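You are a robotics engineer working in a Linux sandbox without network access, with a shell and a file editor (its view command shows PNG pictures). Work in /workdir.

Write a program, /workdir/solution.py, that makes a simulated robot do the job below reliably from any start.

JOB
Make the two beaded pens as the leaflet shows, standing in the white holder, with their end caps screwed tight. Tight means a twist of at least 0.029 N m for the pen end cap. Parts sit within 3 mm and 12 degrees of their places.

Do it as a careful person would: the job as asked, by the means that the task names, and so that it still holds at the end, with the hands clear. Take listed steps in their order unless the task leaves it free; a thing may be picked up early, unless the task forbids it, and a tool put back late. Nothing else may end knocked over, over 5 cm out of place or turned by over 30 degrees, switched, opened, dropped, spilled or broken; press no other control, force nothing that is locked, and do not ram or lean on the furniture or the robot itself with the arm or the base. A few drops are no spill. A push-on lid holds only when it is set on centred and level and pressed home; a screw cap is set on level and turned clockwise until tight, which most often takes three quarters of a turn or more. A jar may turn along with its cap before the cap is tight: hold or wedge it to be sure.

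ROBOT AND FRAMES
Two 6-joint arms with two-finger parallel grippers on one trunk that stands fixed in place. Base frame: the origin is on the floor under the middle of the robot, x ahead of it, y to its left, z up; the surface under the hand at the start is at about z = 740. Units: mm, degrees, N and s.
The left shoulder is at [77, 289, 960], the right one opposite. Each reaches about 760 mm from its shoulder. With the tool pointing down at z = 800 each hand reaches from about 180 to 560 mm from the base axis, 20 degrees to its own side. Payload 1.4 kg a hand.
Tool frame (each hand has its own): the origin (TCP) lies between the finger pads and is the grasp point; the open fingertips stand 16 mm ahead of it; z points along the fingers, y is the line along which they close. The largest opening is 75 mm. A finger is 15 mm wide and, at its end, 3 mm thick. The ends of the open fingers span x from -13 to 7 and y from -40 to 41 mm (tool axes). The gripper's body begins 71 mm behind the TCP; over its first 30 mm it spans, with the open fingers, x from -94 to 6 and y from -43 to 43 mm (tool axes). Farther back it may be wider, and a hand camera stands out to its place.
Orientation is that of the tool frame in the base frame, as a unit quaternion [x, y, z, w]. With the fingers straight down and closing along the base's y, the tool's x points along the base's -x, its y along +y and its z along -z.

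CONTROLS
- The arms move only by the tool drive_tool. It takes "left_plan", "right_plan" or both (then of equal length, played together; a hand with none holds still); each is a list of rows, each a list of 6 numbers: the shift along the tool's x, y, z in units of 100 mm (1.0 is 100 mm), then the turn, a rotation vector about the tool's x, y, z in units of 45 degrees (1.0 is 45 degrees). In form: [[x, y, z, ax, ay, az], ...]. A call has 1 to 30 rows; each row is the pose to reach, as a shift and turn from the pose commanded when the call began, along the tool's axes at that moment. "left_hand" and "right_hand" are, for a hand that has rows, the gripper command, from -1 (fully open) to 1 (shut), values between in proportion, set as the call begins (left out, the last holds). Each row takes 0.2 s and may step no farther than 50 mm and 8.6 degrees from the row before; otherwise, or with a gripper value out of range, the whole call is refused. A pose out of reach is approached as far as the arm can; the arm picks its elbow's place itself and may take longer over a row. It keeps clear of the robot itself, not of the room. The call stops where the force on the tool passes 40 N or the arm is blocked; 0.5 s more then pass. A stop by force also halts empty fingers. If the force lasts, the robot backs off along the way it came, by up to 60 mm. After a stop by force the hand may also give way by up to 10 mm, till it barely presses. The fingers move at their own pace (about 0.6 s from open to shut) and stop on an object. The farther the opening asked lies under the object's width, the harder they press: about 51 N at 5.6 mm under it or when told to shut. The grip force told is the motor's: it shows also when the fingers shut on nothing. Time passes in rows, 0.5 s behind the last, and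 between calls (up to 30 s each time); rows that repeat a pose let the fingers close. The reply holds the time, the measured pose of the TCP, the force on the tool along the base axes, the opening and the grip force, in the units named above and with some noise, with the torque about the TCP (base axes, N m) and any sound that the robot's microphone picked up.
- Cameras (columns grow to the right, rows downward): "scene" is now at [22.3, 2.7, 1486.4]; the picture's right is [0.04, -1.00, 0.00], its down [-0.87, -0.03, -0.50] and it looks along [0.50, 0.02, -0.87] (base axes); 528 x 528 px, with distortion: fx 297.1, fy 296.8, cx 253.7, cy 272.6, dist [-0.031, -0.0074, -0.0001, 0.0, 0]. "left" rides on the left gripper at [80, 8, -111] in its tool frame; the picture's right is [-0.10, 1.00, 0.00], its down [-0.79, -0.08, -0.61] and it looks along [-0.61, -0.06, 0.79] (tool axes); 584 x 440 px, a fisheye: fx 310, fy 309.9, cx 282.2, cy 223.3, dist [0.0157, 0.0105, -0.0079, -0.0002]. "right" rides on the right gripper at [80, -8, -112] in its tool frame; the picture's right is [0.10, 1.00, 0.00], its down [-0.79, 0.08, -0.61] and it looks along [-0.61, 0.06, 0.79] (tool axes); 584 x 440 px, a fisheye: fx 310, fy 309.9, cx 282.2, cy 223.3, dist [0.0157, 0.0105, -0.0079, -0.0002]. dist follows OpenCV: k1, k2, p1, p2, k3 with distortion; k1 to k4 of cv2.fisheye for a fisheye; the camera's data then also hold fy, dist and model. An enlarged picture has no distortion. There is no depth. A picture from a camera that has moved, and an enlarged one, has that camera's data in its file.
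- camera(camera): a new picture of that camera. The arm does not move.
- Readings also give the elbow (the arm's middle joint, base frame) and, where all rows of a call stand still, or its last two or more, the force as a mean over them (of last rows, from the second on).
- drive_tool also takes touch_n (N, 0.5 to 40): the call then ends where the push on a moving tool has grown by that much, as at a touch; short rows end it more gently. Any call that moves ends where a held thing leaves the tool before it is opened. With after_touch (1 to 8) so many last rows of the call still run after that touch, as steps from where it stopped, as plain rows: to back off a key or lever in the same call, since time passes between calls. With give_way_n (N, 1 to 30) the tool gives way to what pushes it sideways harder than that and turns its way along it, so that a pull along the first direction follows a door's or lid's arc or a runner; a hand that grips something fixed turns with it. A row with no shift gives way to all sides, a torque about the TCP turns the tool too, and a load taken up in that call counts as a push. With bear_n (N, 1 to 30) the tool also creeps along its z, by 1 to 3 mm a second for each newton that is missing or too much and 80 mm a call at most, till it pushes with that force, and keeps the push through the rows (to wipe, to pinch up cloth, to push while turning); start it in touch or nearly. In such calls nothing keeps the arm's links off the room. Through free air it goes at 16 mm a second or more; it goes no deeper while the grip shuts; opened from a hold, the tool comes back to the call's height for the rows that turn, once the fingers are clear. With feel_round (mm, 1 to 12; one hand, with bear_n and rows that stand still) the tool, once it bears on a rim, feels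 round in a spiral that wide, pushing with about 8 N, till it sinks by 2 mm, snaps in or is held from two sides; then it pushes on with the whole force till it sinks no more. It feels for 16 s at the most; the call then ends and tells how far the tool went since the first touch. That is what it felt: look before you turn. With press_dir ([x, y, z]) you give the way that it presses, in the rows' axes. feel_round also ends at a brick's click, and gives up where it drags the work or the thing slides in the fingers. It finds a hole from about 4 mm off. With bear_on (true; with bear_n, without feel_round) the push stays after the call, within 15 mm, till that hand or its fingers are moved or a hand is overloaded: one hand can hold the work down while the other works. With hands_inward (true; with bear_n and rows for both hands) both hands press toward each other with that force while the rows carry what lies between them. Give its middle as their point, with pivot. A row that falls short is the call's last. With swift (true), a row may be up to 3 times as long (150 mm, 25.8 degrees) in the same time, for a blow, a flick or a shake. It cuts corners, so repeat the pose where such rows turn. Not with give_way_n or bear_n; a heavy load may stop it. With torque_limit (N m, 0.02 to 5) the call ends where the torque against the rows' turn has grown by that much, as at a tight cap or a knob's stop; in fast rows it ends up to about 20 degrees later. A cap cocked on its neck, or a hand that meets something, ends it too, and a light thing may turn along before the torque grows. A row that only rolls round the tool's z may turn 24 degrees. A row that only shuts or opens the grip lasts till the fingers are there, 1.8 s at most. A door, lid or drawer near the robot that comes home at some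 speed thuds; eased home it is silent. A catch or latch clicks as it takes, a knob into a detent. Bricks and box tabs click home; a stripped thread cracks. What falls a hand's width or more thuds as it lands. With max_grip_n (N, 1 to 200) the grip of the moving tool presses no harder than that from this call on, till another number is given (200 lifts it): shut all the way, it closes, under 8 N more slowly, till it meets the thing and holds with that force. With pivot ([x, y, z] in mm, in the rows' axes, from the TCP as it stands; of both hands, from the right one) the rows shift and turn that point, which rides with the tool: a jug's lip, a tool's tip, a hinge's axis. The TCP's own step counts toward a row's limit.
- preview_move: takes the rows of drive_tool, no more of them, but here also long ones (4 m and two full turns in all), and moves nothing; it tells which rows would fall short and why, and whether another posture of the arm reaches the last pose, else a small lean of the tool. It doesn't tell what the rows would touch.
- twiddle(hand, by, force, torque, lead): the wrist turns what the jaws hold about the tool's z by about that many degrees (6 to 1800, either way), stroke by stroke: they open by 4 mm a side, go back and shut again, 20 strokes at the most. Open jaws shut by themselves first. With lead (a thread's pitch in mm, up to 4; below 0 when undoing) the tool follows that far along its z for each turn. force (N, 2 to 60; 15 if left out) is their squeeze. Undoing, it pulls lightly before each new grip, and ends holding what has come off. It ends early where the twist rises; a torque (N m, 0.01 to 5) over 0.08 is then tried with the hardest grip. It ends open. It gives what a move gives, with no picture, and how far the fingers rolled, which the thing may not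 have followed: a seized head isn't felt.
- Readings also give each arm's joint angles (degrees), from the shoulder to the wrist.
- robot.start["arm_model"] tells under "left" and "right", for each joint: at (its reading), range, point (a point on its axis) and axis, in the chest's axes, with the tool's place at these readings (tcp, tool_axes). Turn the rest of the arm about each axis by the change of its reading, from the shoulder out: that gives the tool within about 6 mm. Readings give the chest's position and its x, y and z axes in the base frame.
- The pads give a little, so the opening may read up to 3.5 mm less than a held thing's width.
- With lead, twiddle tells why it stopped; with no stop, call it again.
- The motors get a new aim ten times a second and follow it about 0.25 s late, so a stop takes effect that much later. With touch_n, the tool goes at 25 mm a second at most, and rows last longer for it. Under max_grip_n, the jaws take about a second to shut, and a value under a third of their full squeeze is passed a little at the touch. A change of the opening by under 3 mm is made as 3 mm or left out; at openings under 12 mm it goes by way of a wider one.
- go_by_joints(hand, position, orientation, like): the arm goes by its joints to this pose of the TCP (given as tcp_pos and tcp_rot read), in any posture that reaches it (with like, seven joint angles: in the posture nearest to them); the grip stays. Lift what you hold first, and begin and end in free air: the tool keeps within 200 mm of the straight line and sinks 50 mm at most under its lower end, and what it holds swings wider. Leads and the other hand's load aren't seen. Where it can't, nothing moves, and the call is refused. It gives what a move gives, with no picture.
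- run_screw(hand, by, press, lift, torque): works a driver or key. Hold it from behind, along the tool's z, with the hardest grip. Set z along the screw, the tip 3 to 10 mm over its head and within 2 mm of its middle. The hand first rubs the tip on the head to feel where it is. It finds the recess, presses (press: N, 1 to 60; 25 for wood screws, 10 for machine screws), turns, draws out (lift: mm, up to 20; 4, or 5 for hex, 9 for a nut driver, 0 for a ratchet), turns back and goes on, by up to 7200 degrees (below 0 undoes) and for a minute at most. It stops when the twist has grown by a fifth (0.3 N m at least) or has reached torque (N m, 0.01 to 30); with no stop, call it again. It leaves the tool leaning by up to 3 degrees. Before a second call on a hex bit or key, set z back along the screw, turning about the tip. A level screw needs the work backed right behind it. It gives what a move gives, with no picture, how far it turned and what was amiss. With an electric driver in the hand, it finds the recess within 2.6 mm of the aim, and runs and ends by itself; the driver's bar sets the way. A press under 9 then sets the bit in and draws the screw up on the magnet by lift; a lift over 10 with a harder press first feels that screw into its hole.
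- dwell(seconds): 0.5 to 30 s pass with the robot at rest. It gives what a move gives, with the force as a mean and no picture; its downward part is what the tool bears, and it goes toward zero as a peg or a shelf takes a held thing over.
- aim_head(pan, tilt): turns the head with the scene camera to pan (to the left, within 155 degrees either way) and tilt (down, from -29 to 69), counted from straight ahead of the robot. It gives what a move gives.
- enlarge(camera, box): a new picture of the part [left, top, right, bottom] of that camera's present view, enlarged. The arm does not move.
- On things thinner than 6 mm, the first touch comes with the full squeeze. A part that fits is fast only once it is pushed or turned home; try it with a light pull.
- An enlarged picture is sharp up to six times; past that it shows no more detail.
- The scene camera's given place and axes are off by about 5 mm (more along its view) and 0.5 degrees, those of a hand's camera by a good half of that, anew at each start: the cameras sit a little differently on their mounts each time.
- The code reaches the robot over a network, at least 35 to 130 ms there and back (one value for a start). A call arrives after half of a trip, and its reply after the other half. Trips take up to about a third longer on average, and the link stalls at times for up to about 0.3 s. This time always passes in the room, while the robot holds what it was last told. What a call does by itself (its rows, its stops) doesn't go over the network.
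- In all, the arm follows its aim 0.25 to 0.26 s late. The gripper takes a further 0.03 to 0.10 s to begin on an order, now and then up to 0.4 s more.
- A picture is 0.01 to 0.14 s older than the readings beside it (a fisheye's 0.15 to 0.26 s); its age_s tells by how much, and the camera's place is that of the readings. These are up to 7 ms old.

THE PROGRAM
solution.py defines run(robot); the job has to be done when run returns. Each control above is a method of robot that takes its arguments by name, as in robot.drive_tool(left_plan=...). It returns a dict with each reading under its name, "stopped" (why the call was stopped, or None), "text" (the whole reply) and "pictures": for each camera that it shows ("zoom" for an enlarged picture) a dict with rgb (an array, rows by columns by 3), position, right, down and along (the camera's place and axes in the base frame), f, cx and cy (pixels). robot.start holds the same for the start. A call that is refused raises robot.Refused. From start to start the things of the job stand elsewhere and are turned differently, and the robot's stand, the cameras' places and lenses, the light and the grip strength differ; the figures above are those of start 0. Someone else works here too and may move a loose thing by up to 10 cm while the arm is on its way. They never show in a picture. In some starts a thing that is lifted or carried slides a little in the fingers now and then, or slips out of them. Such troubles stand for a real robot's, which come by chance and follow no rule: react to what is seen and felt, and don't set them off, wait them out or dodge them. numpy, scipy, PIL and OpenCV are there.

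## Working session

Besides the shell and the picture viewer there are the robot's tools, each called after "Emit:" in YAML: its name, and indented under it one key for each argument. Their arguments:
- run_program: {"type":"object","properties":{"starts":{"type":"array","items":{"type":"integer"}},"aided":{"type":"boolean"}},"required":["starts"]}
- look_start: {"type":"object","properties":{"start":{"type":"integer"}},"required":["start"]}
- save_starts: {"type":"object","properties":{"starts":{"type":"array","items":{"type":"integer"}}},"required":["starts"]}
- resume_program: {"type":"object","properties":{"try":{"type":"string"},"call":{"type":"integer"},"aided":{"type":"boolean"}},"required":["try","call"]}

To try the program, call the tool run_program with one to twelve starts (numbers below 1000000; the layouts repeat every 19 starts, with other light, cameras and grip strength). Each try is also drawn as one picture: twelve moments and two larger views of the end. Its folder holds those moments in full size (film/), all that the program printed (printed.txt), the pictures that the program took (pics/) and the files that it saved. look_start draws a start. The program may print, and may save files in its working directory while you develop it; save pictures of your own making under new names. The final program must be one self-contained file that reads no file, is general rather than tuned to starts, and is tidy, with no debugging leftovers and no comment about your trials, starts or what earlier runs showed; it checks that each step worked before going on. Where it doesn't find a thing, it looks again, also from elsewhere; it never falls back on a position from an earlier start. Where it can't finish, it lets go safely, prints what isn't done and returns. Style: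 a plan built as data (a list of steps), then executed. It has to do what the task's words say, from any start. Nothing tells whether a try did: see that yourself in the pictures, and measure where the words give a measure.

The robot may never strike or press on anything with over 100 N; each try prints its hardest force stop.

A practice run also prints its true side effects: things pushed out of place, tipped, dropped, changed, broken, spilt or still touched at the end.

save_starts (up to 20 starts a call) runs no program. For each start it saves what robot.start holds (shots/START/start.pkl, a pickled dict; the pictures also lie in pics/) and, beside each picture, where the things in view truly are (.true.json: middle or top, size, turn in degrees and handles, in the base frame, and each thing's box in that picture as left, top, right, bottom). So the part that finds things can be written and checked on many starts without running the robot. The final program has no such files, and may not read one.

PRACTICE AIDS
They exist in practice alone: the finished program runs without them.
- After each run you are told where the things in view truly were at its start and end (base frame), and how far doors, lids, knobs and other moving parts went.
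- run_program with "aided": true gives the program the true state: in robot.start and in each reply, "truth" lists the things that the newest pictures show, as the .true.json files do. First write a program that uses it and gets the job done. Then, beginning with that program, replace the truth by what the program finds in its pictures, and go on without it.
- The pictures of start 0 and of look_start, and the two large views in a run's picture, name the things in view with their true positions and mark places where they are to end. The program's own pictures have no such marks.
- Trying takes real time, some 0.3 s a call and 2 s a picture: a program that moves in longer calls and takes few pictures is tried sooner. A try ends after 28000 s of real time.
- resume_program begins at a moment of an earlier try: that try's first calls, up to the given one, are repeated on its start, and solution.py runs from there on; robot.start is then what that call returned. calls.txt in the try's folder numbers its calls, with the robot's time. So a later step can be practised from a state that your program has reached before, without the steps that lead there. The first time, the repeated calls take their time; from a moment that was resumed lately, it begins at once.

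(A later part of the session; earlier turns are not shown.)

```bash
cd /workdir; cat src/p5_motion.py src/p6_postures.py
```

```text
# ---------------------------------------------------------------- moving the arms

JOINT_RANGE = np.array([(-148, 173), (-88, 118), (30, 175), (-88, 88), (2, 178), (-118, 118)])
EMPTY = 0.4  # an opening under which the fingers hold nothing
LEAD = ((-9, -9, -12), (9, 9, 25))  # how far a fine command may lie from the tool, which bounds its push
TRUNK = block((-200, 170), (-420, 420), (600, 885))
HAND_BALLS = np.array(  # x, y, z, radius in the tool's axes: body, motor, wrist, camera and strut
    [(x, y, -86, 17) for x in (-79, -55, -31, -7) for y in (-30, 0, 30)]
    + [(-44, 0, -122, 36), (-44, 0, -166, 44), (87, 0, -120, 15), (64, 0, -122, 9), (42, 0, -124, 9),
       (18, 0, -126, 9)] + [(x, y, -71, 0) for x in (-94, 8) for y in range(-43, 44, 17)])
FINGER_POINTS = np.array([(x, y, z) for z in np.r_[16:-15:-5, -22:-72:-7]
                          for x0, x1, thick in [[np.interp(-z, -np.array(FINGER)[:, 0], np.array(FINGER)[:, k])
                                                 for k in (1, 2, 3)]]
                          for x in np.linspace(x0, x1, 4) for y in (0, thick)])


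class Trouble(Exception):
    """A step did not work out."""


def joint_margin(world, hand, poses):
    """How far the joints stay from their ends at these tool poses."""
    angles = [joint_angles(hand, pose) for pose in poses]
    if any(some is None for some in angles):
        return -90
    readings = angles - world.state[world.slots[hand + " joints"]]
    return min((readings - JOINT_RANGE[:, 0]).min(), (JOINT_RANGE[:, 1] - readings).min())


def parked(hand):
    yaw = 8 if hand == "left" else -8
    return frame((*SHOULDERS[hand] + turn(z=yaw)[:2, 0] * 300, 1070), stance(yaw, 40))


def shifted(pose, by):
    return frame(pose[:3, 3] + by, pose[:3, :3])


def through(stops, step, turn_step, eased=False):
    """Poses on the straight ways from stop to stop; eased ways start and end slowly."""
    poses = []
    for start, end in zip(stops, stops[1:]):
        rotation, way = untwist(inverse(start) @ end)[3:], end[:3, 3] - start[:3, 3]
        count = int(max(np.linalg.norm(way) / step, np.linalg.norm(rotation) / turn_step) * (1 + 0.6 * eased)) + 1
        shares = np.arange(1, count + 1) / count
        poses += [frame(start[:3, 3] + way * k, start[:3, :3] @ turn(*rotation * k))
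                  for k in (np.sin(shares * np.pi / 2) ** 2 if eased else shares)]
    return poses


def arm_balls(world, hand, pose, opening):
    """Balls (x, y, z, radius) that stand for the hand, the forearm and the wrist with its motor's housing."""
    pad = FINGER_POINTS + [0, opening / 2, 0]
    balls = np.r_[HAND_BALLS, np.pad(np.r_[pad, pad * [1, -1, 1]], ((0, 0), (0, 1)))]
    balls[:, :3] = carry(pose, balls[:, :3])
    angles = joint_angles(hand, pose)
    if angles is None:
        return balls
    (elbow, _), (wrist, _), (hub, axis) = world.joint_axes(hand, angles)[2:5]
    housing = hub + 25 * axis * np.sign(axis @ (hub - wrist))
    return np.r_[balls, np.c_[np.linspace(elbow, wrist, 6), np.full(6, 46)], [[*housing, 40]]]


class Room:
    """What one arm has to keep clear of, as things stand now."""

    def __init__(self, world, hand, ignore=(), other=None):
        """other: the other hand's pose and opening, if they are to be different; if ignored, it is parked."""
        self.world, self.hand, mate = world, hand, OTHER[hand]
        pose, opening = other or ((parked(mate), 75) if mate in ignore else (world.pose(mate), world.opening[mate]))
        self.other = arm_balls(world, mate, pose, opening)
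        self.other = self.other[self.other[:, 3] > 0]
        self.mate = [solid.placed(pose) for solid in fingers(round(opening))]
        self.load, self.bodies = np.zeros((0, 3)), [TRUNK]
        for name, thing in world.things.items():
            if name in ignore or not thing.solids:
                continue
            if hand in world.lineage(name):
                place = inverse(world.pose(hand)) @ world.pose(name)
                for points in (carry(place, solid.points) for solid in thing.solids):
                    self.load = np.r_[self.load, points[::1 + len(points) // 12], np.linspace(points[0], points[-1], 7)]
            else:
                self.bodies += [solid.placed(place) for place in [world.pose(name)] for solid in thing.solids]

    def clearance(self, poses, opening, enough=30.0):
        """The least gap at these tool poses. Bulky parts count as nearer than they are."""
        balls = np.vstack([np.r_[arm_balls(self.world, self.hand, pose, opening),
                                 np.pad(carry(pose, self.load), ((0, 0), (0, 1)))] for pose in poses])
        centres, radii = balls[:, :3], balls[:, 3] + 5 * (balls[:, 3] > 0)
        gap = min(enough, (centres[:, 2] - radii).min() - TABLE,
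                  (cdist(centres, self.other[:, :3]) - radii[:, None] - 1.2 * self.other[:, 3]).min())
        for solid in self.bodies + self.mate:
            near = np.linalg.norm(centres - solid.middle, axis=1) - radii < solid.radius + gap
            if near.any():
                gap = min(gap, (solid.distance(centres[near]) - radii[near]).min())
        return gap


class Rig:
    """The robot's controls, in terms of true poses."""

    def __init__(self, robot):
        self.robot, self.world, self.reply = robot, World(robot.start), robot.start
        self.lenses = {camera: View(camera, picture) for camera, picture in robot.start["pictures"].items()}
        self.aim = dict(self.world.read_pose)  # the poses last commanded, as the arms would read them

    def play(self, hand, poses, **options):
        """Drive through poses, given as the arm reads them. Tells if it got through without a stop."""
        world = self.world
        for first in range(0, len(poses), 24):
            back, batch = inverse(self.aim[hand]), poses[first:first + 24]
            rows = [untwist(back @ pose) / np.repeat([100, 45], 3) for pose in batch]
            self.reply = self.robot.drive_tool(**{hand + "_plan": np.array(rows).tolist()}, **options)
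            world.take_readings(self.reply)
            lag = np.linalg.norm(batch[-1][:3, 3] - world.read_pose[hand][:3, 3])
            if self.reply["stopped"] or "out of reach" in self.reply["text"] and lag > 10:
                self.aim[hand] = world.read_pose[hand]
                return False
            self.aim[hand] = batch[-1]
        return True

    def drive(self, hand, poses, **options):
        """Play poses that have to be reached, with what the hand holds."""
        through_it = self.play(hand, poses, **options)
        for name in self.world.borne(hand):
            if self.world.opening[hand] < EMPTY:
                raise Trouble("the %s slipped out" % name)
        if not through_it:
            raise Trouble("the %s arm was stopped" % hand)
        if np.linalg.norm(self.aim[hand][:3, 3] - self.world.read_pose[hand][:3, 3]) > 18:
            raise Trouble("the %s arm is held up" % hand)

    def move(self, hand, *targets, step=45, turn_step=7):
        """Go straight from target to target and come to rest."""
        stops = [self.aim[hand]] + [self.world.reading_for(hand, target) for target in targets]
        self.drive(hand, through(stops, step, turn_step, eased=True) + stops[-1:])

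    def nudge(self, hand, by, step=3):
        """Shift the command slowly."""
        end = shifted(self.aim[hand], by)
        self.drive(hand, through([self.aim[hand], end], step, 7) + [end])

    def creep(self, hand, point, goal, axes, within, step=12, tries=5):
        """Bring a point that rides with the hand to the goal, within bounds along the axes. Tells if it got there.

        The joints stick and every move scatters, so only what is clearly off is corrected.
        """
        local = carry(inverse(self.world.pose(hand)), point)
        for count in range(tries + 1):
            miss = (goal - self.world.point(hand, local)) @ axes
            if count == tries or (np.abs(miss) < within).all():
                return (np.abs(miss) < within).all()
            lead = self.aim[hand][:3, 3] - self.world.read_pose[hand][:3, 3]
            by = axes @ np.clip(miss * (2 * np.abs(miss) > within), -step, step)
            self.nudge(hand, np.clip(lead + by, *LEAD) - lead)

    def grip(self, hand, opening, force=200):
        """Set the fingers; tells the opening at which they came to rest."""
        self.play(hand, [self.aim[hand]] * (3 if opening == 0 else 1), max_grip_n=force,
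                  **{hand + "_hand": 1 - 2 * opening / 75})
        return self.world.opening[hand]

    def travel(self, hand, target, ignore=()):
        """Go to the target by the shortest of some ways that keeps clear of everything."""
        start, room, opening = self.world.pose(hand), Room(self.world, hand, ignore), self.world.opening[hand]
        wanted = min(20, 0.8 * room.clearance([start, target], opening))
        margin = min(2, joint_margin(self.world, hand, [start, target]) - 0.5)

        def aloft(pose, height, back):
            inward = unit(np.r_[SHOULDERS[hand] - pose[:2, 3], 0])
            return shifted(pose, max(0, height - pose[2, 3]) * UP + back * inward)

        def length(stops):
            return sum(np.linalg.norm(b[:3, 3] - a[:3, 3]) + 10 for a, b in zip(stops, stops[1:]))

        ways = [[start, target]] + [[start, aloft(start, height, leave), *detour, aloft(target, height, come), target]
                                    for detour in ([], [parked(hand)]) for height in (810, 850, 890, 930, 970, 1020)
                                    for leave in (0, 60, 130) for come in (0, 60, 130)]
        best = (-np.inf, None)
        for stops in sorted(ways, key=length):
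            poses = through(stops, 14, 5)
            if joint_margin(self.world, hand, poses) > margin:
                gap = room.clearance(poses, opening)
                midway = [pose for pose in poses if min(np.linalg.norm(pose[:3, 3] - end[:3, 3])
                                                        for end in (start, target)) > 50]
                spare = min(gap - wanted, room.clearance(midway, opening) - 18 if midway else 0)
                if spare > best[0] and gap > min(2, wanted - 6):
                    best = (spare, stops)
                if spare >= 0:
                    break
        if best[1] is None:
            raise Trouble("no free way for the %s arm" % hand)
        self.move(hand, *best[1][1:])
        lag = untwist(inverse(self.aim[hand]) @ self.world.read_pose[hand])
        self.aim[hand] = self.aim[hand] @ twist(lag * (0.3 if np.linalg.norm(lag) < 8 else 1))  # allow for sag

    def picture(self, camera, points=None, margin=10.0):
        """A new picture; with points, one enlarged to show them with a margin in mm."""
        world = self.world
        if points is None:
            view = View(camera, self.robot.camera(camera=camera)["pictures"][camera])
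        else:
            whole = self.lenses[camera]
            local = carry(inverse(world.pose(camera + " camera")), points)
            px = whole.pixels(local)
            half = np.ptp(px, axis=0).max() / 2 + margin * whole.focal[0] / np.linalg.norm(local, axis=1).min()
            half = np.clip(half, 45, 200)
            middle = np.clip((px.min(0) + px.max(0)) / 2, half, whole.size - half)
            box = [int(edge) for edge in np.r_[middle - half, middle + half]]
            view = View(camera, self.robot.enlarge(camera=camera, box=box)["pictures"]["zoom"])
        if camera in SHOULDERS:
            world.take_pose(camera, view.read_pose @ inverse(world.things[camera + " camera"].seat))
        else:
            world.things["scene camera"].seat = view.read_pose
        return view


# ---------------------------------------------------------------- choosing postures

BARREL_HOLD = 57.0  # where the barrel is held against turning, from the pen's tip
CAP_HOLD = 154.5    # where the cap is taken on its thread
STROKE_OPENING = 24.0
MEETING = np.array([340.0, 0.0, 990.0])  # a place in free air that both hands reach
ACROSS = {"left": -12, "right": 12}  # a turn of the hand that shows its load to the other one


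def tool_at(point, rot):
    return frame(point - rot @ GRASP, rot)


def backed(pose, by):
    """The tool pose drawn back along its fingers."""
    return pose @ frame((0, 0, -by))


def bearing(hand, point):
    return heading(point[:2] - SHOULDERS[hand])


def nearer_hand(point):
    return min(SHOULDERS, key=lambda hand: np.linalg.norm(point[:2] - SHOULDERS[hand]))


def at_meeting(hand, tilt):
    return tool_at(MEETING, stance(bearing(hand, MEETING), tilt))


def grip_on(world, name):
    """The height at which a pen is held, and the tool's tilt at which it hangs upright."""
    tool = inverse(world.pose(name)) @ world.pose(world.things[name].parent)
    return carry(tool, GRASP)[2], np.degrees(np.arctan2(-tool[2, 0], -tool[2, 2]))


def strain(world, hand, *poses):
    """A cost for coming near the joints' limits, or near a pose in which the step at hand has gone wrong."""
    margin = joint_margin(world, hand, poses)
    apart = [untwist(inverse(setback) @ poses[0]) / np.repeat([80, 15], 3) for setback in world.setbacks]
    return np.inf if margin < 0 else max(0, 18 - margin) ** 2 / 8 + 12 * sum(np.exp(-gap @ gap) for gap in apart)


def hidden(world, hand, tool, bodies, points, margin):
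    """The share of the points that these bodies hide from the hand's camera at a tool pose."""
    eye = carry(tool, world.things[hand + " camera"].seat[:3, 3])
    return np.any([solid.covers(eye, np.array(points), margin) for solid in bodies], axis=0).mean()


def crowding(gap, wanted):
    """A cost for coming nearer to something than wanted."""
    return 100 * max(0, 1 - gap / wanted) ** 2 + 1000 * (gap < 0)


def cheapest(options, further_cost, what=None):
    """From (cost, option) pairs, the one that costs least with its further cost; what, if named, must be had."""
    best = (900, None)
    for cost, option in sorted(options, key=lambda pair: pair[0]):
        if cost >= best[0]:
            break
        best = min(best, (cost + further_cost(option), option), key=lambda pair: pair[0])
    if what and best[1] is None:
        raise Trouble("no posture for " + what)
    return best


def vantage(world, hand, points, distance, slope, way=None, worker=None, subject=()):
    """A tool pose from which the hand's camera sees the points well.

    It looks down by about slope; way holds the headings it should rather look along; worker is the
    other hand's pose and opening at that time; subject names things that don't count as in the way.
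    """
    middle, room = np.mean(points, axis=0), Room(world, hand, other=worker)
    mount = world.things[hand + " camera"].seat[:3, 3]
    screens = Room(world, hand, ignore=[n for n in world.things if n in subject or OTHER[hand] in world.lineage(n)])
    options = []
    for aside, tilt, scale, above in itertools.product(range(-90, 91, 10), range(0, 81, 10), (1, 1.2, 1.5, 1.9),
                                                       (17, 27)):
        yaw = bearing(hand, middle) + aside
        rot = stance(yaw, tilt)
        eye = middle - distance * scale * rot @ turn(y=-above) @ UP
        pose = frame(eye - rot @ mount, rot)
        off = np.abs(wrap(yaw - np.array(way))).min() if way else aside / 3
        cost = (off / 9) ** 2 + ((90 - tilt - above - slope) / 9) ** 2 + 25 * (scale - 1) + (above > 20)
        if cost < 80:
            options.append((cost + strain(world, hand, pose), pose))

    def further_cost(pose):
        sight = np.linspace(carry(pose, mount), middle, 20)
        return (crowding(room.clearance([pose], 75), 25) + 150 * hidden(world, hand, pose, screens.bodies, points, 6)
                + crowding((cdist(sight, room.other[:, :3]) - room.other[:, 3]).min(), 20))

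    return cheapest(options, further_cost, "a look")[1]


def pen_grasp(world, name, hole):
    """How to take a lying pen by its rod: the hand, the place, the tool's pose in the pen's axes and its
    orientation over the hole."""
    pose, options = world.pose(name), []
    axis, depth = pose[:3, 2], 2 if world.things[name].parent else 0
    slope = aligning(axis * [1, 1, 0], axis)
    rooms = {hand: Room(world, hand, ignore=[name, OTHER[hand]]) for hand in SHOULDERS}
    for hand, hold, back in itertools.product(SHOULDERS, (120, 102, 91, 136), (0, 10, 20, 30)):
        def at_rod(point, rot):
            return backed(tool_at(point + hold * UP, rot), -depth)

        def fitness(tools):
            cost = strain(world, hand, *tools)
            return cost if cost > 60 else cost + crowding(rooms[hand].clearance(tools, 22) + 2, 10)

        grasps = {lean: at_rod(0, pose[:3, :3].T @ turn(*axis * lean) @ slope @ stance(heading(axis), -back))
                  for lean in range(-42, 43, 7)}
        cost, grasp = cheapest([((lean / 12) ** 2, grasp) for lean, grasp in grasps.items()],
                               lambda grasp: fitness([pose @ grasp, backed(pose @ grasp, 40)]))
        more, put = cheapest([((aside / 12) ** 2, stance(bearing(hand, hole) + aside, 90 - back))
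                              for aside in range(-30, 31, 10)],
                             lambda rot: fitness([at_rod(hole + height * UP, rot) for height in (20, -25)]))
        options.append((cost + more + ((back - 20) / 5) ** 2 + (hold - 116) ** 2 / 50, (hand, hold, grasp, put)))
    return cheapest(options, lambda option: 0, "the " + name)[1]


def relay_grasp(world, hand, name, hold):
    """The tool pose in which a hand takes over a pen from the other one, at this height on it."""
    room, lean = Room(world, hand, ignore=[name]), aligning(UP, world.pose(name)[:3, 2])
    tools = [(tilt - 70, tool_at(world.point(name, hold * UP), lean @ stance(yaw, tilt)))
             for yaw in range(0, 360, 10) for tilt in (70, 80)]
    return cheapest([(cost + strain(world, hand, tool, backed(tool, 45)), tool) for cost, tool in tools],
                    lambda tool: crowding(room.clearance([tool, backed(tool, 45)], 30), 30), "taking over the " + name)[1]


def part_grasp(world, name, top):
    """How to take a part: the hand, the tool's pose in the part's axes, and its orientation over the rod's top."""
    part, pose = PARTS[name], world.pose(name)
    point, loose = carry(pose, part.hold * UP), world.things[name].parent not in BOARDS
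    lying = pose[2, 2] < 0.9
    yaws = np.arange(0, 360, 90 if lying and part.faces == 2 else 360 / part.faces if part.faces and not lying else 10)
    rooms = {hand: Room(world, hand, ignore=[name, OTHER[hand]]) for hand in SHOULDERS}
    screens = Room(world, "left", ignore=[name] + [n for n in world.things if world.point(n)[2] > point[2] + 10]).bodies

    def taking(hand, tilt):
        def further_cost(grasp):
            tool = pose @ grasp
            gap = rooms[hand].clearance([tool, backed(tool, 30)], part.across(grasp) + 12)
            return (crowding(gap + 2 * loose, 4 + 2 * loose)
                    + 20 * hidden(world, hand, tool, screens, point + np.outer((-5, 5), UP), 3))

        options = []
        for yaw in yaws:
            grasp = backed(tool_at(part.hold * UP, stance(yaw, tilt)), 1.5 * loose)
            tool = pose @ grasp
            options.append(((wrap(heading(tool[:, 1]) - 90 - bearing(hand, point)) / 30) ** 2
                            + strain(world, hand, tool, shifted(tool, 25 * UP)), grasp))
        return cheapest(options, further_cost)

    def putting(hand, tilt):
        def further_cost(tool):
            others = [solid for solid in rooms[hand].bodies if np.linalg.norm((solid.middle - top)[:2]) > 20]
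            return (crowding(rooms[hand].clearance([shifted(tool, 10 * UP), backed(tool, 50)], part.width + 12), 9)
                    + 30 * hidden(world, hand, tool, others, top + np.outer((-30, -15, 0, 15), UP), 3))

        tools = {aside: tool_at(top + part.hold * UP, stance(bearing(hand, top) + aside, tilt))
                 for aside in range(-40, 41, 10)}
        return cheapest([(((aside - ACROSS[hand]) / 20) ** 2
                          + strain(world, hand, shifted(tool, 20 * UP), shifted(tool, -20 * UP)), tool)
                         for aside, tool in tools.items()], further_cost)

    hand, tilt = cheapest([(((tilt - 33) / 7) ** 2 + 40 * (hand != nearer_hand(point)), (hand, tilt))
                           for hand in SHOULDERS for tilt in [*range(24, 58, 3), 63, 70, 77, 84]],
                          lambda option: taking(*option)[0] + putting(*option)[0], "the " + name)[1]
    return hand, taking(hand, tilt)[1], putting(hand, tilt)[1][:3, :3]


def screwing_postures(world, name, cap_name):
    """Which hand holds the pen's barrel and how; the other's tilt, and its first and last heading in a stroke."""
    barrel, cap = world.point(name, BARREL_HOLD * UP), world.point(name, CAP_HOLD * UP)
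    stack = [other for other in world.things if name in world.lineage(other)]
    others = [other for other in world.things if "holder" in world.lineage(other) and other not in stack]
    neighbour, block_below = world.bodies(others, None), world.bodies(["holder"], None)
    asides, options = np.arange(-80, 81, 10), []
    for holder in SHOULDERS:
        room = Room(world, holder, ignore={OTHER[holder], *stack} - {cap_name})
        for aside, tilt in itertools.product(range(-80, 81, 5), range(64, 73, 2)):
            tool = tool_at(barrel, stance(bearing(holder, barrel) + aside, tilt))
            cost = (aside / 40) ** 2 + strain(world, holder, tool)
            if cost < 60:
                cost += 12 * hidden(world, holder, tool, block_below, barrel + np.outer((-15, -5, 5), UP), 1)
                options.append((cost + crowding(room.clearance([tool, backed(tool, 40)], 26), 7), (holder, tool)))

    def strokes(option):
        turner = OTHER[option[0]]
        room = Room(world, turner, ignore=stack, other=(option[1], 12))
        yaws, choices = bearing(turner, cap) + asides, []
        for tilt in range(26, 67, 8):
            tools = [tool_at(cap, stance(yaw, tilt)) for yaw in yaws]
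            costs = [strain(world, turner, tool) for tool in tools]
            costs = [cost if cost > 60 else cost + 2 * crowding(room.clearance([tool], STROKE_OPENING), 14)
                     for cost, tool in zip(costs, tools)]
            blind = [60 * hidden(world, turner, tool, neighbour, cap - np.outer((0, 15), UP), 10) for tool in tools]
            choices += [(max(costs[k:k + n + 1]) + blind[k + n] + (8 - n) ** 2 + ((tilt - 34) / 10) ** 2
                         + (asides[k] + 5 * n) ** 2 / 900, (tilt, yaws[k + n], yaws[k]))
                        for n in range(3, 9) for k in range(len(yaws) - n)]
        return min(choices)

    holder, tool = cheapest(options, lambda option: strokes(option)[0], "screwing the cap of the " + name)[1]
    return holder, tool[:3, :3], *strokes((holder, tool))[1]
```

```bash
cd /workdir; cat src/p7_search.py src/p9_plan.py
```

```text
# ---------------------------------------------------------------- searching the table

WORK_AREA = ((180, 780), (-480, 540))
CELL = 3.0
CELLS = np.stack(np.meshgrid(*(np.arange(*ends, CELL) for ends in WORK_AREA), indexing="ij"), axis=2)
AXES = unit(np.random.default_rng(0).standard_normal((6000, 3)))


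def from_above(view, camera_pose, image, height):
    """An image of the view as it lies on a level plane, in cells over the work area."""
    px = view.pixels(carry(inverse(camera_pose), np.pad(CELLS, ((0, 0), (0, 0), (0, 1)), constant_values=height)))
    return sample(image, px) * view.shows(px, 0)


def marks(world, name):
    """Points in a piece of furniture's axes, each with a paint and how much it speaks for or against it."""
    top, *others = world.bodies([other for other in world.things if name in world.lineage(other)], name)
    x, y, z = top.points.max(0)
    rim = [(a, b) for a in np.linspace(-1, 1, 5) for b in np.linspace(-1, 1, 5) if max(abs(a), abs(b)) == 1]
    points = [((a * (x + 7 * side), b * (y + 7 * side), z), top.paint, -side / len(rim))
              for a, b in rim for side in (-1, 1)]
    spots = {(*solid.middle.round(), solid.paint) for solid in others if solid.paint not in (None, "metal")}
    for *middle, paint in spots:
        share = 1 / sum(other[3] == paint for other in spots) / len({other[3] for other in spots})
        points += [(middle, paint, share)] + [(middle + turn(z=yaw)[0] * 20, paint, -share / 8)
                                              for yaw in range(0, 360, 45)]
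    return points


def sweep(view, camera_pose, points, count=3, apart=60, near=None):
    """The poses on the table at which such marks suit the view best; near keeps them within a move of a point."""
    @functools.cache
    def plane(paint, height):
        return from_above(view, camera_pose, np.minimum(view.likeness(paint), 1.3), TABLE + height)

    yaws = np.arange(0, 360, 4)
    scores = np.array([sum(weight * np.roll(plane(paint, round(point[2])),
                                            -np.rint(rot[:2] @ point / CELL).astype(int), (0, 1))
                           for point, paint, weight in points) for rot in (turn(z=yaw) for yaw in yaws)])
    best, poses = scores.max(0), []
    if near is not None:
        best[np.linalg.norm(CELLS - near[:2], axis=2) > 140] = -np.inf
    for _ in range(count):
        i, j = np.unravel_index(best.argmax(), best.shape)
        poses.append(frame((*CELLS[i, j], TABLE), turn(z=yaws[scores[:, i, j].argmax()])))
        best[np.linalg.norm(CELLS - CELLS[i, j], axis=2) < apart] = -np.inf
    return poses


def loose_marks(name):
    """Marks for a pen's barrel along x, or for a part, that lies on the table."""
    def ring(radius, paint, weight):
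        return [(turn(z=yaw) @ (radius, 0, 7), paint, weight / 12) for yaw in range(0, 360, 30)]

    if name in PENS_AT_REST:
        return [(np.array([x, y, 7]), name.split()[0], 2 if y == 0 else -1) for x in range(-28, 29, 7) for y in (-15, 0, 15)]
    paint = PARTS[name].solids[0].paint
    return ring(5.5, "edge", 1) + ring(15, "edge", -0.6) if paint == "metal" else ring(3, paint, 1) + ring(18, paint, -1)


def loose_places(world, view, name):
    """Where a view suggests a loose pen or part, best first, leaving out what is known to be something else."""
    camera_pose = world.pose(view.camera + " camera")
    bodies = world.bodies([other for other in [*world.things, *SHOULDERS] if other != name], None)
    supports = [world.bodies([other], None)[1] for other in FURNITURE]
    for pose in sweep(view, camera_pose, loose_marks(name), 40, 12):
        ray = np.linspace(camera_pose[:3, 3], pose[:3, 3] + 7 * UP, 900)
        touches = np.min([solid.distance(ray) for solid in supports], axis=0) < 7
        place = ray[touches.argmax() if touches.any() else -1]
        if not any(solid.covers(ray[0], place[None], 2 * (solid.radius < 20), behind=solid.radius < 20)[0] for solid in bodies):
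            yield frame(place, pose[:3, :3])


def bulk(name):
    """The middle of a part, or of a pen's barrel, in its own axes."""
    return (PARTS[name].height / 2 if name in PARTS else 44) * UP


def first_guesses(name, place, step):
    """How a pen or a part may rest at a place, about step degrees apart: a score, its bulk's pose and a covariance."""
    if name in PENS_AT_REST:
        turns, depth, lean = [place[:3, :3] @ turn(z=yaw) @ turn(y=90) for yaw in (0, 180)], 8, 6
    else:
        turns, depth, lean = [turn(z=yaw) @ turn(x=tilt) for tilt in ((0, 52, 90) if PARTS[name].faces > 2 else (0, 90))
                              for yaw in range(0, 360, step) if tilt or PARTS[name].faces or not yaw], 3.5, 2
    cov = np.diag(np.square((3.5, 3.5, depth, lean, lean, 12)))
    return [(0, frame(place[:3, 3], rot), axes.T @ cov @ axes)
            for rot in turns[:1 if name.endswith("round") else None] for axes in [np.kron(np.eye(2), rot)]]


def refined(world, view, name, guesses):
    """Fit such guesses about a loose thing to a view, and add to their scores; best first."""
    camera, fits = view.camera + " camera", []
    back, solids = inverse(world.pose(camera)), [solid.placed(frame(-bulk(name))) for solid in world.solids(name)]
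    screens = world.bodies([other for other in [*world.things, *SHOULDERS] if other != name], camera)
    for score, pose, cov in guesses:
        delta, info, found = register(view, back @ pose, cov, solids, screens, world.rng)
        pose = pose @ twist(delta)
        cov = np.linalg.inv(np.linalg.inv(cov) + info) + np.diag(np.square((2.5, 2.5, 2.5, 1.5, 1.5, 1.5)))
        fits.append((score, found, len(Outline(view, back @ pose, solids, screens).points), pose, cov))
    longest = max(fit[2] for fit in fits) + 1
    return sorted([(score + (found - 0.5) * length / longest, *rest) for score, found, length, *rest in fits],
                  key=lambda guess: -guess[0])


def trace_swing(world, view, name):
    """Search a view for a held pen's barrel, over the ways in which it may have swung and slid between the pads."""
    hand = world.things[name].parent
    tool = inverse(world.pose(view.camera + " camera")) @ world.pose(hand)
    held = inverse(world.pose(hand)) @ world.pose(name)
    seats = [swivel(GRASP, (0, swing, 0)) @ held @ frame(-slide * UP)
             for swing in range(-120, 121, 3) for slide in range(-20, 61, 4)]
    like = cv2.GaussianBlur(view.likeness(name.split()[0]), (0, 0), 3 * view.focal[0] / np.linalg.norm(tool[:3, 3]))
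    barrels = np.array([carry(tool @ seat, np.outer(range(16, 73, 8), UP)) for seat in seats])
    world.put(name, hand, seats[sample(like, view.pixels(barrels)).mean(1).argmax()], (0.4, 0.4, 0.4, 0.7, 0.7, 0.7))
    world.shake(name, 4, 4)


def bore_evidence(world, view, middle):
    """For each of the AXES through a round bead, how much darker its mouth looks than the bead round about."""
    camera_pose = world.pose(view.camera + " camera")
    sight = camera_pose[:3, 3] - middle
    facing = AXES @ unit(sight)
    ends = AXES * np.sign(facing)[:, None]
    side = unit(np.cross(ends, sight))
    shade = cv2.GaussianBlur(np.log(view.hsv[..., 2] + 0.04), (0, 0), 0.6 * view.focal[0] / np.linalg.norm(sight))
    around = [6.6 * ends + 3.5 * (np.cos(a) * side + np.sin(a) * np.cross(ends, side)) for a in np.arange(8) * np.pi / 4]
    mouth, *ring = sample(shade, view.pixels(carry(inverse(camera_pose), middle + np.array([6.2 * ends, *around]))))
    return np.maximum(np.sort(ring, axis=0)[1] - mouth - 0.1, -0.3) * np.clip(3 * np.abs(facing) - 0.6, 0, 1)


def bore_axis(evidence):
    """The axis that the evidence points to; a bead that stands nearly upright stands on its end."""
    likely = AXES[evidence >= evidence.max() - 0.25 * abs(evidence.max())]
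    axis = unit((likely * np.sign(likely @ AXES[evidence.argmax()])[:, None]).mean(0))
    return UP if abs(axis[2]) > 0.96 else axis * np.copysign(1, axis[2])


def backdrop(world):
    """A wall just behind the work, which stands for the leaflets and whatever else is there."""
    along = world.point("left board") - world.point("right board")
    pose = frame(TABLE * UP, turn(z=heading(along) - 90))
    far = max(carry(inverse(pose) @ world.pose(name), world.solids(name)[0].points)[:, 0].max() for name in FURNITURE)
    return pose, [block((far + 45, far + 300), (-1200, 1200), (0, 265))]


# ---------------------------------------------------------------- the job

PLAN = [
    ("find_furniture",),
    ("survey", "right", "right board", "holder"),
    ("survey", "left", "left board", "holder", "rest"),
    ("stand_pen", "pink pen"),
    ("thread", "white round", "pink pen"),
    ("thread", "beige faceted", "pink pen"),
    ("thread", "yellow flower", "pink pen"),
    ("thread", "pink round", "pink pen"),
    ("thread", "left cap", "pink pen"),
    ("tighten", "left cap", "pink pen"),
    ("stand_pen", "teal pen"),
    ("thread", "purple round", "teal pen"),
    ("thread", "blue star", "teal pen"),
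    ("thread", "orange faceted", "teal pen"),
    ("thread", "green round", "teal pen"),
    ("thread", "right cap", "teal pen"),
    ("tighten", "right cap", "teal pen"),
    ("withdraw",),
]
ATTEMPTS = 6


def carry_out(maker, step, troubles):
    """Do a step of the plan, recovering from troubles. Tells whether it got done."""
    skill, *things = step
    maker.world.setbacks.clear()
    for attempt in range(ATTEMPTS):
        try:
            if attempt:
                maker.recover(*things)
            getattr(maker, skill)(*things)
            return True
        except troubles as trouble:
            print("%s: %s" % (" / ".join(step), trouble))
    return False


def run(robot):
    maker, troubles = Maker(robot), (Trouble, robot.Refused, np.linalg.LinAlgError)
    for done, step in enumerate(PLAN):
        if not carry_out(maker, step, troubles):
            print("Not done:", "; ".join(" / ".join(left) for left in PLAN[done:]))
            carry_out(maker, ("give_up",), troubles)
            return
    print("Both pens are made.")
```

```bash
cd /workdir; cat src/p8_skills.py
```

```text
# ---------------------------------------------------------------- skills

class Finder(Rig):
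    """Looking for things."""

    def __init__(self, robot):
        super().__init__(robot)
        for name in FURNITURE:
            self.world.put(name, None, frame(), ON_TABLE, SHAPES[name])
        for name in SEATS:
            self.world.seat(name)

    def along(self, name, *heights):
        return [self.world.point(name, height * UP) for height in heights]

    def park(self, hand):
        if np.linalg.norm(self.world.point(hand) - parked(hand)[:3, 3]) > 30:
            self.travel(hand, parked(hand))

    def look(self, camera, names, points=None, margin=10.0, least=FOUND):
        """Take a picture and fit these things in it. Tells for each whether it was found."""
        view = self.picture(camera, points, margin)
        return [self.world.fit(view, name, least) for name in names]

    def see(self, camera, names, points=None, margin=10.0):
        """Look, where the last of the things has to be found; if it isn't, look again more widely."""
        if not self.look(camera, names, points, margin)[-1]:
            self.world.doubt(names[-1])
            if not self.look(camera, names, points, margin + 10)[-1]:
                raise Trouble("the %s is not where it was" % names[-1])

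    def find(self, name, view, known):
        """Search a view of the table for a piece of furniture and check it in a closer one."""
        world, before = self.world, self.world.pose(name)
        poses = sweep(view, world.pose("scene camera"), marks(world, name), near=before[:3, 3] if known else None)
        for pose in [before] * known + poses:
            if (known or name == "holder") and pose[:3, 0] @ before[:3, 0] < 0:
                pose = pose @ frame(rot=turn(z=180))
            world.put(name, None, pose, (12, 12, 0.02, 0.02, 0.02, 4))
            if self.look("scene", [name], [world.point(name, 20 * UP)], 120, least=0.5)[0]:
                world.loosen(name, (4, 4, 0, 0, 0, 1))
                return True
        world.put(name, None, before, ON_TABLE)
        return False

    def find_furniture(self):
        world, missing, known = self.world, FURNITURE, "backdrop" in self.world.things
        for hand in SHOULDERS:
            self.park(hand)
        for pan, tilt in ((0, 58), (25, 50), (-25, 50)):
            self.robot.aim_head(pan=pan, tilt=tilt)
            self.picture("scene")
            view = self.picture("scene", [(*corner, TABLE) for corner in itertools.product(*WORK_AREA)], 0)
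            missing = [name for name in missing if not self.find(name, view, known)]
            if not missing:
                break
        if not known:
            if missing:
                raise Trouble("the %s is not to be found" % missing[0])
            pose, solids = backdrop(world)
            world.put("backdrop", None, pose, np.zeros(6), solids)

    def survey(self, hand, *names):
        """Look at furniture from near by, which also shows how the arm's readings are off."""
        world = self.world
        self.park(OTHER[hand])
        for name in names:
            self.travel(hand, vantage(world, hand, [world.point(name, 20 * UP)], 250, 60, subject=list(world.things)))
            self.see(hand, [hand, name])

    def inspect(self, name):
        """Tells whether a pen or a part is where it is believed to be, looking from up to two sides."""
        world, parent = self.world, self.world.things[name].parent
        hand, points = nearer_hand(world.point(name)), [solid.middle for solid in world.bodies([name], None)]
        self.park(OTHER[hand])
        for aside in (-30, 30):
            self.travel(hand, vantage(world, hand, points, 200, 25 if points[0][2] > TABLE + 60 else 45,
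                                      [bearing(hand, points[0]) + aside], subject=[name, parent]))
            self.look(hand, [hand] + [other for other in world.lineage(name) if other in FURNITURE])
            if self.look(hand, [parent] * (parent in PENS_AT_REST) + [name], points, 50, least=0.58)[-1]:
                return True
        return False

    def examine(self, name, place):
        """Look at a place from several sides. Tells whether the loose thing is there, and learns how it lies."""
        world, hand = self.world, nearer_hand(place[:3, 3])
        guesses, evidence = first_guesses(name, place, 30), 0
        self.park(OTHER[hand])
        for count, (aside, slope) in enumerate(((0, 65), (-55, 40), (55, 40), (0, 35))):
            middle = guesses[0][1][:3, 3]
            self.travel(hand, vantage(world, hand, [middle], 170 if name in PARTS else 230, slope,
                                      [bearing(hand, middle) + aside]))
            self.look(hand, [hand, min(FURNITURE, key=lambda other: np.linalg.norm(world.point(other) - middle))])
            view = self.picture(hand, [middle], 28 if name in PARTS else 110)
            guesses = refined(world, view, name, guesses)[:14]
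            score, pose, _ = guesses[0]
            if score < 0.04 + 0.13 * count:
                return False
            if name.endswith("round"):
                evidence += bore_evidence(world, view, pose[:3, 3])
                pose = frame(pose[:3, 3], aligning(UP, bore_axis(evidence)))
        world.put(name, None, pose @ frame(-bulk(name)), (2, 2, 2, *[0.5 if name.endswith("round") else 2.5] * 3))
        return True

    def retrieve(self, name):
        """Search for a pen or a part that has fallen or been moved: from the head, then from a hand."""
        world = self.world
        last = np.r_[world.point(name, bulk(name))[:2], TABLE + 15]
        hand = nearer_hand(last)
        for camera, value in (("scene", 130), (hand, 0), ("scene", 400), (hand, -50), (hand, 50)):
            self.park(OTHER[hand])
            if camera == "scene":
                self.park(hand)
                view = self.picture(camera, [last], value)
            else:
                self.travel(hand, vantage(world, hand, [last], 260, 65, [bearing(hand, last) + value]))
                view = self.picture(hand)
            places = [(*refined(world, view, name, first_guesses(name, place, 90))[0][:2], place)
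                      for place in itertools.islice(loose_places(world, view, name), 10)]
            for score, pose, place in sorted(places, key=lambda found: -found[0])[:2]:
                if score > 0.05 and self.examine(name, frame(pose[:3, 3], place[:3, :3])):
                    return
        raise Trouble("the %s is not to be found" % name)


class Maker(Finder):
    """The steps of the job."""

    def __init__(self, robot):
        super().__init__(robot)
        self.holes = {}    # for each pen, the mouth of its hole in the holder's axes
        self.put = None    # the orientation in which the thing in hand is to be brought
        self.taken = None  # the pose in which the hand took it

    def hole(self, name):
        """The mouth of the hole for this pen, in the holder's axes: the pink pen stands to the left."""
        if not self.holes:
            holes = [np.array([x, 0, HOLDER_TOP]) for x in HOLES]
            self.holes = dict(zip(PENS_AT_REST, sorted(holes, key=lambda hole: -self.world.point("holder", hole)[1])))
        return self.holes[name]

    def land(self, name, base):
        """Enter a pen as standing in the holder, or a part as resting on what its pen bears so far."""
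        world = self.world
        if base == "holder":
            return world.put(name, base, frame((*self.hole(name)[:2], HOLE_FLOOR)), IN_HOLE)
        height = CAP_SEAT if name in CAPS else BARREL_TOP + sum(PARTS[n].height for n in world.borne(base))
        spin = heading((inverse(world.pose(base)) @ world.pose(name))[:2, 0])
        world.put(name, base, frame(height * UP, turn(z=spin)), (0.4, 0.4, 0.4, 2, 2, 15))

    def close_in(self, hand, name, spot, rot, margin):
        """Bring the open fingers round a spot, given in a thing's axes, checking by eye."""
        world = self.world
        self.move(hand, backed(tool_at(world.point(name, spot), rot), 3), step=12)
        for within in np.outer(np.linspace(1, 2, 6), (1.8, 1.2, 2.0)):
            self.creep(hand, world.point(hand, GRASP), world.point(name, spot), rot, 0.7 * within, tries=3)
            self.see(hand, [name], [world.point(name, spot)], margin)
            if (np.abs((world.point(name, spot) - world.point(hand, GRASP)) @ rot) < within).all():
                return
        raise Trouble("the fingers don't come round the " + name)

    def seize(self, hand, name, width, force):
        """Shut the fingers on something of about this width."""
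        if not max(EMPTY, width - 3) < self.grip(hand, 0, force) < width + 1.5:
            self.grip(hand, width + 12)
            raise Trouble("the fingers missed the " + name)

    def upright(self, hand, name, foot):
        """The tool pose at which the held thing stands upright on a point."""
        held = inverse(self.world.pose(hand)) @ self.world.pose(name)
        rot = aligning(self.put @ held[:3, 2], UP) @ self.put
        return frame(foot - rot @ held[:3, 3], rot)

    def lean(self, name):
        return np.degrees(np.arccos(min(1, self.world.pose(name)[2, 2])))

    # ------------------------------------------------------------ pens

    def take_pen(self, name):
        world = self.world
        if world.lost(name):
            self.retrieve(name)
        hand, hold, grasp, self.put = pen_grasp(world, name, world.point("holder", self.hole(name)))
        self.park(OTHER[hand])
        self.grip(hand, 22)
        self.travel(hand, backed(world.pose(name) @ grasp, 44))
        self.see(hand, [hand, world.things[name].parent or name])
        self.see(hand, [name], self.along(name, 20, 140), 30)
        self.close_in(hand, name, carry(grasp, GRASP), (world.pose(name) @ grasp)[:3, :3], 55)
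        self.seize(hand, name, ROD_WIDTH, 200)
        self.taken = world.pose(hand)
        world.pinch(name, hand, hold)
        self.move(hand, shifted(world.pose(hand), 35 * UP), step=12)
        self.see(hand, [name], self.along(name, 40, 140))

    def pass_on(self, name, hold, width):
        """The other hand takes over a held pen at this height on it."""
        world, giver = self.world, self.world.things[name].parent
        hand = OTHER[giver]
        tool = relay_grasp(world, hand, name, hold)
        self.grip(hand, width + 18)
        self.travel(hand, backed(tool, 45))
        self.see(hand, [hand, name])
        self.close_in(hand, name, hold * UP, tool[:3, :3], 55)
        self.seize(hand, name, width, 200)
        world.pinch(name, hand, hold)
        self.grip(giver, world.opening[giver] + 18)
        self.move(giver, backed(world.pose(giver), 45))

    def hang(self, name):
        """Turn a held pen upright in free air. If it has swung or slid in the fingers, pass it over and back."""
        world = self.world
        for _ in range(5):
            hand = world.things[name].parent
            self.park(OTHER[hand])
            self.travel(hand, at_meeting(hand, 70))
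            if grip_on(world, name)[0] < BARREL_TOP:
                self.pass_on(name, 120, ROD_WIDTH)
                continue
            world.shake(name, 1.5, 3)
            if not self.look("scene", [name], self.along(name, 0, 120), 30, least=0.6)[0]:
                trace_swing(world, self.picture("scene", [MEETING], 150), name)
                self.see("scene", [name], self.along(name, 0, ROD_TOP), 30)
            hold, tilt = grip_on(world, name)
            if hold < ROD_TOP - 10 and 55 < tilt < 96:
                return hand
            self.move(hand, at_meeting(hand, np.clip(tilt, 35, 80)))
            self.pass_on(name, np.clip(hold - 85, 22, 40), BARREL_WIDTH)
        raise Trouble("the %s does not stay put in the fingers" % name)

    def stand_pen(self, name):
        world = self.world
        if world.things[name].parent == "holder":
            return
        if world.things[name].parent not in SHOULDERS:
            self.take_pen(name)
        hand = self.hang(name)
        watcher, yaw = OTHER[hand], heading(self.put[:, 2])

        def span(*heights):
            return [world.point("holder", self.hole(name)) + z * UP for z in heights]

        self.travel(hand, self.upright(hand, name, span(20)[0]))
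        self.travel(watcher, vantage(world, watcher, span(0, 40, 80), 260, 25, (yaw - 80, yaw + 80), subject=["holder"]))
        world.shake(name, 1.5, 2)
        self.see(watcher, ["holder"])
        self.look(hand, [name])
        for height in (10, 5, 5, 5, 5, 5, 5, 5):
            self.see(watcher, ["holder", name], span(-10, 130))
            self.look(hand, [name], self.along(name, 40, 140))
            tip = world.point(name) - span(0)[0]
            if self.lean(name) > 2.5 or tip[2] > 13:
                self.move(hand, self.upright(hand, name, span(height)[0]), step=4)
            elif np.linalg.norm(tip[:2]) > 1.6:
                self.creep(hand, world.point(name), span(height)[0], np.eye(3), (1, 1, 3), tries=3)
            else:
                break
        if not self.creep(hand, world.point(name), span(-23)[0], np.eye(3), (2.5, 2.5, 3.5), step=9, tries=7):
            raise Trouble("the %s does not go into its hole" % name)
        self.grip(hand, 30)
        self.land(name, "holder")
        self.move(hand, backed(world.pose(hand), 45))
        self.see(watcher, ["holder", name], span(-10, 130))

    # ------------------------------------------------------------ beads and caps

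    def take_part(self, name, pen_name):
        world, part = self.world, PARTS[name]
        if world.lost(name):
            self.retrieve(name)
        loose = world.things[name].parent is None
        hand, grasp, self.put = part_grasp(world, name, world.point(pen_name, ROD_TOP * UP))
        self.park(OTHER[hand])
        self.grip(hand, part.across(grasp) + 12)
        self.travel(hand, shifted(backed(world.pose(name) @ grasp, 35), 10 * UP))
        self.see(hand, [hand, world.things[name].parent or name])
        self.close_in(hand, name, carry(grasp, GRASP), (world.pose(name) @ grasp)[:3, :3], 30)
        self.seize(hand, name, part.across(grasp), 15)
        self.look(hand, [name], self.along(name, part.hold), 20)
        self.taken = world.pose(hand)
        world.pinch(name, hand, part.hold, part.faces)
        if loose and part.faces:
            world.loosen(name, (0.7, 0.7, 0.7, 4, 4, 4))
        self.move(hand, shifted(world.pose(hand), 25 * UP), step=5)
        self.look(hand, [name], self.along(name, part.hold), 20)

    def foot(self, name, pen_name):
        """Where a part's foot is from the rod's top."""
        return self.world.point(name) - self.world.point(pen_name, ROD_TOP * UP)

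    def lift(self, pen_name):
        """How far a pen is raised from the floor of its hole."""
        return self.world.point(pen_name)[2] - self.world.point("holder", HOLE_FLOOR * UP)[2]

    def entered(self, name, pen_name):
        """Tells whether the rod's top is inside a part. A cap then clings to the thread and lifts the pen along."""
        foot = self.foot(name, pen_name)
        if name in CAPS:
            return (foot[2] < -2 or self.lift(pen_name) > 4) and np.linalg.norm(foot[:2]) < 4.5
        return foot[2] < -2 and np.linalg.norm(foot[:2]) < 2.5

    def watch(self, name, pen_name, low=-20, high=20):
        """Look with both hands' cameras at a held part and at the rod or, where that is hidden, its top bead."""
        world, hand = self.world, self.world.things[name].parent
        span, marks = self.along(pen_name, ROD_TOP + low, ROD_TOP + high), [pen_name] + world.borne(pen_name)[-1:]
        for margin in (10, 25, 45):
            views = [self.picture(camera, span, margin) for camera in (OTHER[hand], hand)]
            if name in CAPS:
                world.fit(views[0], marks[-1])
            seen = np.array([(any(world.fit(view, mark) for mark in marks), world.fit(view, name)) for view in views])
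            if seen[0, 0] and seen[:, 1].any():
                return
            world.doubt(pen_name)
            world.doubt(name)
        raise Trouble("the %s is not to be seen at the rod" % name)

    def bring(self, name, pen_name):
        """Bring a part over the rod's top, with the other hand's camera watching from the side."""
        world = self.world
        if world.things[name].parent not in SHOULDERS:
            self.take_part(name, pen_name)
        hand, yaw = world.things[name].parent, heading(self.put[:, 2])
        span = self.along(pen_name, *ROD_TOP + np.array([-40, -20, 0, 10]))
        self.travel(hand, self.upright(hand, name, span[2] + 16 * UP))
        self.travel(OTHER[hand], vantage(world, OTHER[hand], span, 225, 15, (yaw - 100, yaw + 100),
                                         (self.upright(hand, name, span[2]), world.opening[hand]),
                                         [pen_name, *world.borne(pen_name)]))
        world.loosen(pen_name, (0, 0, 0, 0.5, 0.5, 0))
        world.shake(name, 1.2, 1.5)
        self.watch(name, pen_name, -110, 30)
        return hand

    def guide(self, hand, name, pen_name, foot, within, **options):
        """Creep till a part's foot is at this place from the rod's top."""
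        goal = self.world.point(pen_name, ROD_TOP * UP) + foot
        self.creep(hand, self.world.point(name), goal, np.eye(3), within, **options)

    def enter(self, hand, name, pen_name):
        """Lower a part round the rod's top; where it catches on it, lift it and try a little aside."""
        world = self.world

        def seen_on(low=-20, high=20):
            if name in CAPS:
                world.loosen(pen_name, (0, 0, 4.5, 0, 0, 0))
            self.watch(name, pen_name, low, high)
            return self.entered(name, pen_name)

        for aside in [(0, 0)] * 2 + [0.8 * turn(z=yaw)[:2, 0] for yaw in range(0, 720, 144)]:
            for _ in range(3):
                if self.lean(name) > 4:
                    self.move(hand, self.upright(hand, name, world.point(pen_name, ROD_TOP * UP) + 8 * UP), step=3)
                self.guide(hand, name, pen_name, np.r_[aside, 4.5], (0.7, 0.7, 2.5))
                if seen_on():
                    return
                if (np.abs(self.foot(name, pen_name) - np.r_[aside, 4]) < (0.9, 0.9, 4)).all():
                    break
            above = self.aim[hand][:3, 3]
            self.guide(hand, name, pen_name, np.r_[aside, -5.5], (1.3, 1.3, 2), tries=2, step=10)
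            if seen_on(-35, 15):
                return
            self.nudge(hand, above + 2 * UP - self.aim[hand][:3, 3])
            world.loosen(pen_name, (0, 0, 0, 0.5, 0.5, 0))
            world.shake(name, 1, 3)
            if seen_on():
                return
        raise Trouble("the %s does not go over the rod" % name)

    def release(self, name, pen_name):
        hand = self.world.things[name].parent
        self.grip(hand, self.world.opening[hand] + 19)
        self.land(name, pen_name)

    def thread(self, name, pen_name):
        """Put a bead on the rod, or the cap on its thread."""
        if self.world.things[name].parent == pen_name:
            return
        hand = self.bring(name, pen_name)
        self.enter(hand, name, pen_name)
        depth, within = (6, 1.6) if name in CAPS else (14, 3)
        self.guide(hand, name, pen_name, -(depth + self.lift(pen_name)) * UP, (2, 2, within), tries=3)
        if self.lift(pen_name) > 2:
            self.land(pen_name, "holder")
            self.watch(name, pen_name, -110, 15)
        if self.foot(name, pen_name)[2] > -depth / 3:
            raise Trouble("the %s does not slide down the rod" % name)
        self.release(name, pen_name)
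        self.move(hand, backed(self.world.pose(hand), 50))
        self.see(OTHER[hand], [pen_name, name], self.along(pen_name, 60, 160))

    def tighten(self, name, pen_name):
        """One hand holds the barrel; the other turns the cap stroke by stroke until it resists."""
        world, hold = self.world, CAP_HOLD - CAP_SEAT
        self.thread(name, pen_name)
        holder, rot, tilt, first, last = screwing_postures(world, pen_name, name)
        hand = OTHER[holder]

        def miss():
            return world.point(name, hold * UP) - world.point(hand, GRASP)

        def swing(to, lead, **options):
            """Turn the hand about the cap, with its command shifted by lead. Tells if it got through."""
            start = to + wrap(heading(self.world.pose(hand)[:3, 2]) - to)
            poses = [shifted(world.reading_for(hand, tool_at(world.point(name, hold * UP), stance(yaw, tilt))), lead)
                     for yaw in np.linspace(start, to, int(abs(to - start) / 7) + 2)[1:]]
            return self.play(hand, through([self.aim[hand], *poses], 45, 8) + poses[-1:] * 2, **options)

        self.park(hand)
        self.grip(holder, 26)
        self.travel(holder, backed(tool_at(world.point(pen_name, BARREL_HOLD * UP), rot), 45))
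        self.see(holder, [holder, "holder", pen_name])
        self.close_in(holder, pen_name, BARREL_HOLD * UP, rot, 65)
        self.seize(holder, pen_name, BARREL_WIDTH, 200)
        world.loosen(pen_name, (0, 0, 0, 1, 1, 0))
        self.grip(hand, STROKE_OPENING)
        self.travel(hand, backed(tool_at(world.point(name, (hold + 12) * UP), stance(first, tilt)), 22))
        self.see(hand, [hand, pen_name, name], self.along(pen_name, 60, 165))
        self.close_in(hand, name, hold * UP, stance(first, tilt), 25)
        forth = back = self.aim[hand][:3, 3] - world.read_pose[hand][:3, 3]
        swing(last, forth)
        forth = forth + miss()
        turned, stops = 0, 0
        while stops < 3:
            if turned > 2600:
                raise Trouble("the %s does not come tight" % name)
            world.loosen(pen_name, (0, 0, 0, 0.5, 0.5, 0))
            swing(first, back)
            back = back + 0.7 * miss()
            self.see(hand, [name], self.along(name, -25, 12))
            self.creep(hand, world.point(hand, GRASP), world.point(name, hold * UP), stance(first, tilt), (2, 1.3, 2), tries=4)
            self.seize(hand, name, 12, 200)
            through_it = swing(last, forth - 2 * UP, torque_limit=0.08 if turned < 1700 else 0.05)
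            stops = 0 if through_it else stops + 1
            turned += max(10, wrap(first - heading(world.pose(hand)[:3, 2])))
            self.grip(hand, STROKE_OPENING)
        self.move(hand, backed(shifted(world.pose(hand), 10 * UP), 22))
        self.grip(holder, 26)
        self.move(holder, backed(world.pose(holder), 45))
        world.loosen(pen_name, (0, 0, 0, 1, 1, 0))
        self.see(hand, [pen_name, name], self.along(pen_name, 100, 165))

    # ------------------------------------------------------------ getting clear

    def disengage(self):
        """Ease off, let go of what stands, and draw both hands out of the work."""
        world = self.world
        for hand in SHOULDERS:
            self.play(hand, through([self.aim[hand], world.read_pose[hand]], 10, 5))
        for hand in sorted(SHOULDERS, key=lambda hand: -world.point(hand)[2]):
            if world.borne(hand):
                self.play(hand, through([self.aim[hand], shifted(self.aim[hand], 40 * UP)], 6, 5))
            elif Room(world, hand).clearance([world.pose(hand)], world.opening[hand]) < 15:
                self.grip(hand, max(world.opening[hand], 26))
                self.play(hand, through([self.aim[hand], backed(self.aim[hand], 45)], 12, 5))

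    def suppose_fall(self, name, base):
        """A thing has left the fingers: it fell on its base or its old place if it was over one, else it is lost."""
        world, foot = self.world, self.world.point(name)
        for enter in (lambda: self.land(name, base), lambda: world.seat(name)):
            enter()
            if np.linalg.norm((world.point(name) - foot)[:2]) < 10:
                return world.doubt(name)
        world.lose(name, foot)

    def recover(self, name=None, base="holder", *_):
        """After a trouble with a thing that is to go on a base: get clear, and see where everything is now."""
        world, movable = self.world, name in SEATS
        world.setbacks += [world.pose(hand) for hand in SHOULDERS]
        if movable and world.things[name].parent in SHOULDERS:
            if world.opening[world.things[name].parent] < EMPTY:
                self.suppose_fall(name, base)
            elif name in CAPS and self.entered(name, base):
                self.release(name, base)
                self.land(base, "holder")
        self.disengage()
        self.find_furniture()
        if movable and world.things[name].parent not in SHOULDERS and not world.lost(name) and not self.inspect(name):
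            world.lose(name, world.point(name))

    def withdraw(self):
        for hand in SHOULDERS:
            self.park(hand)

    def give_up(self):
        """Set down what a hand still holds, if possible where it was taken, and withdraw."""
        world = self.world
        self.disengage()
        for hand in SHOULDERS:
            for name in world.borne(hand):
                if world.opening[hand] > EMPTY:
                    with contextlib.suppress(Trouble):
                        self.travel(hand, shifted(self.taken, 30 * UP))
                    down = shifted(self.aim[hand], (self.taken[2, 3] - world.point(hand)[2]) * UP)
                    self.play(hand, through([self.aim[hand], down], 4, 5), touch_n=6)
                    self.grip(hand, world.opening[hand] + 14)
                world.lose(name, world.point(name))
                self.move(hand, backed(world.pose(hand), 45))
        self.withdraw()
```

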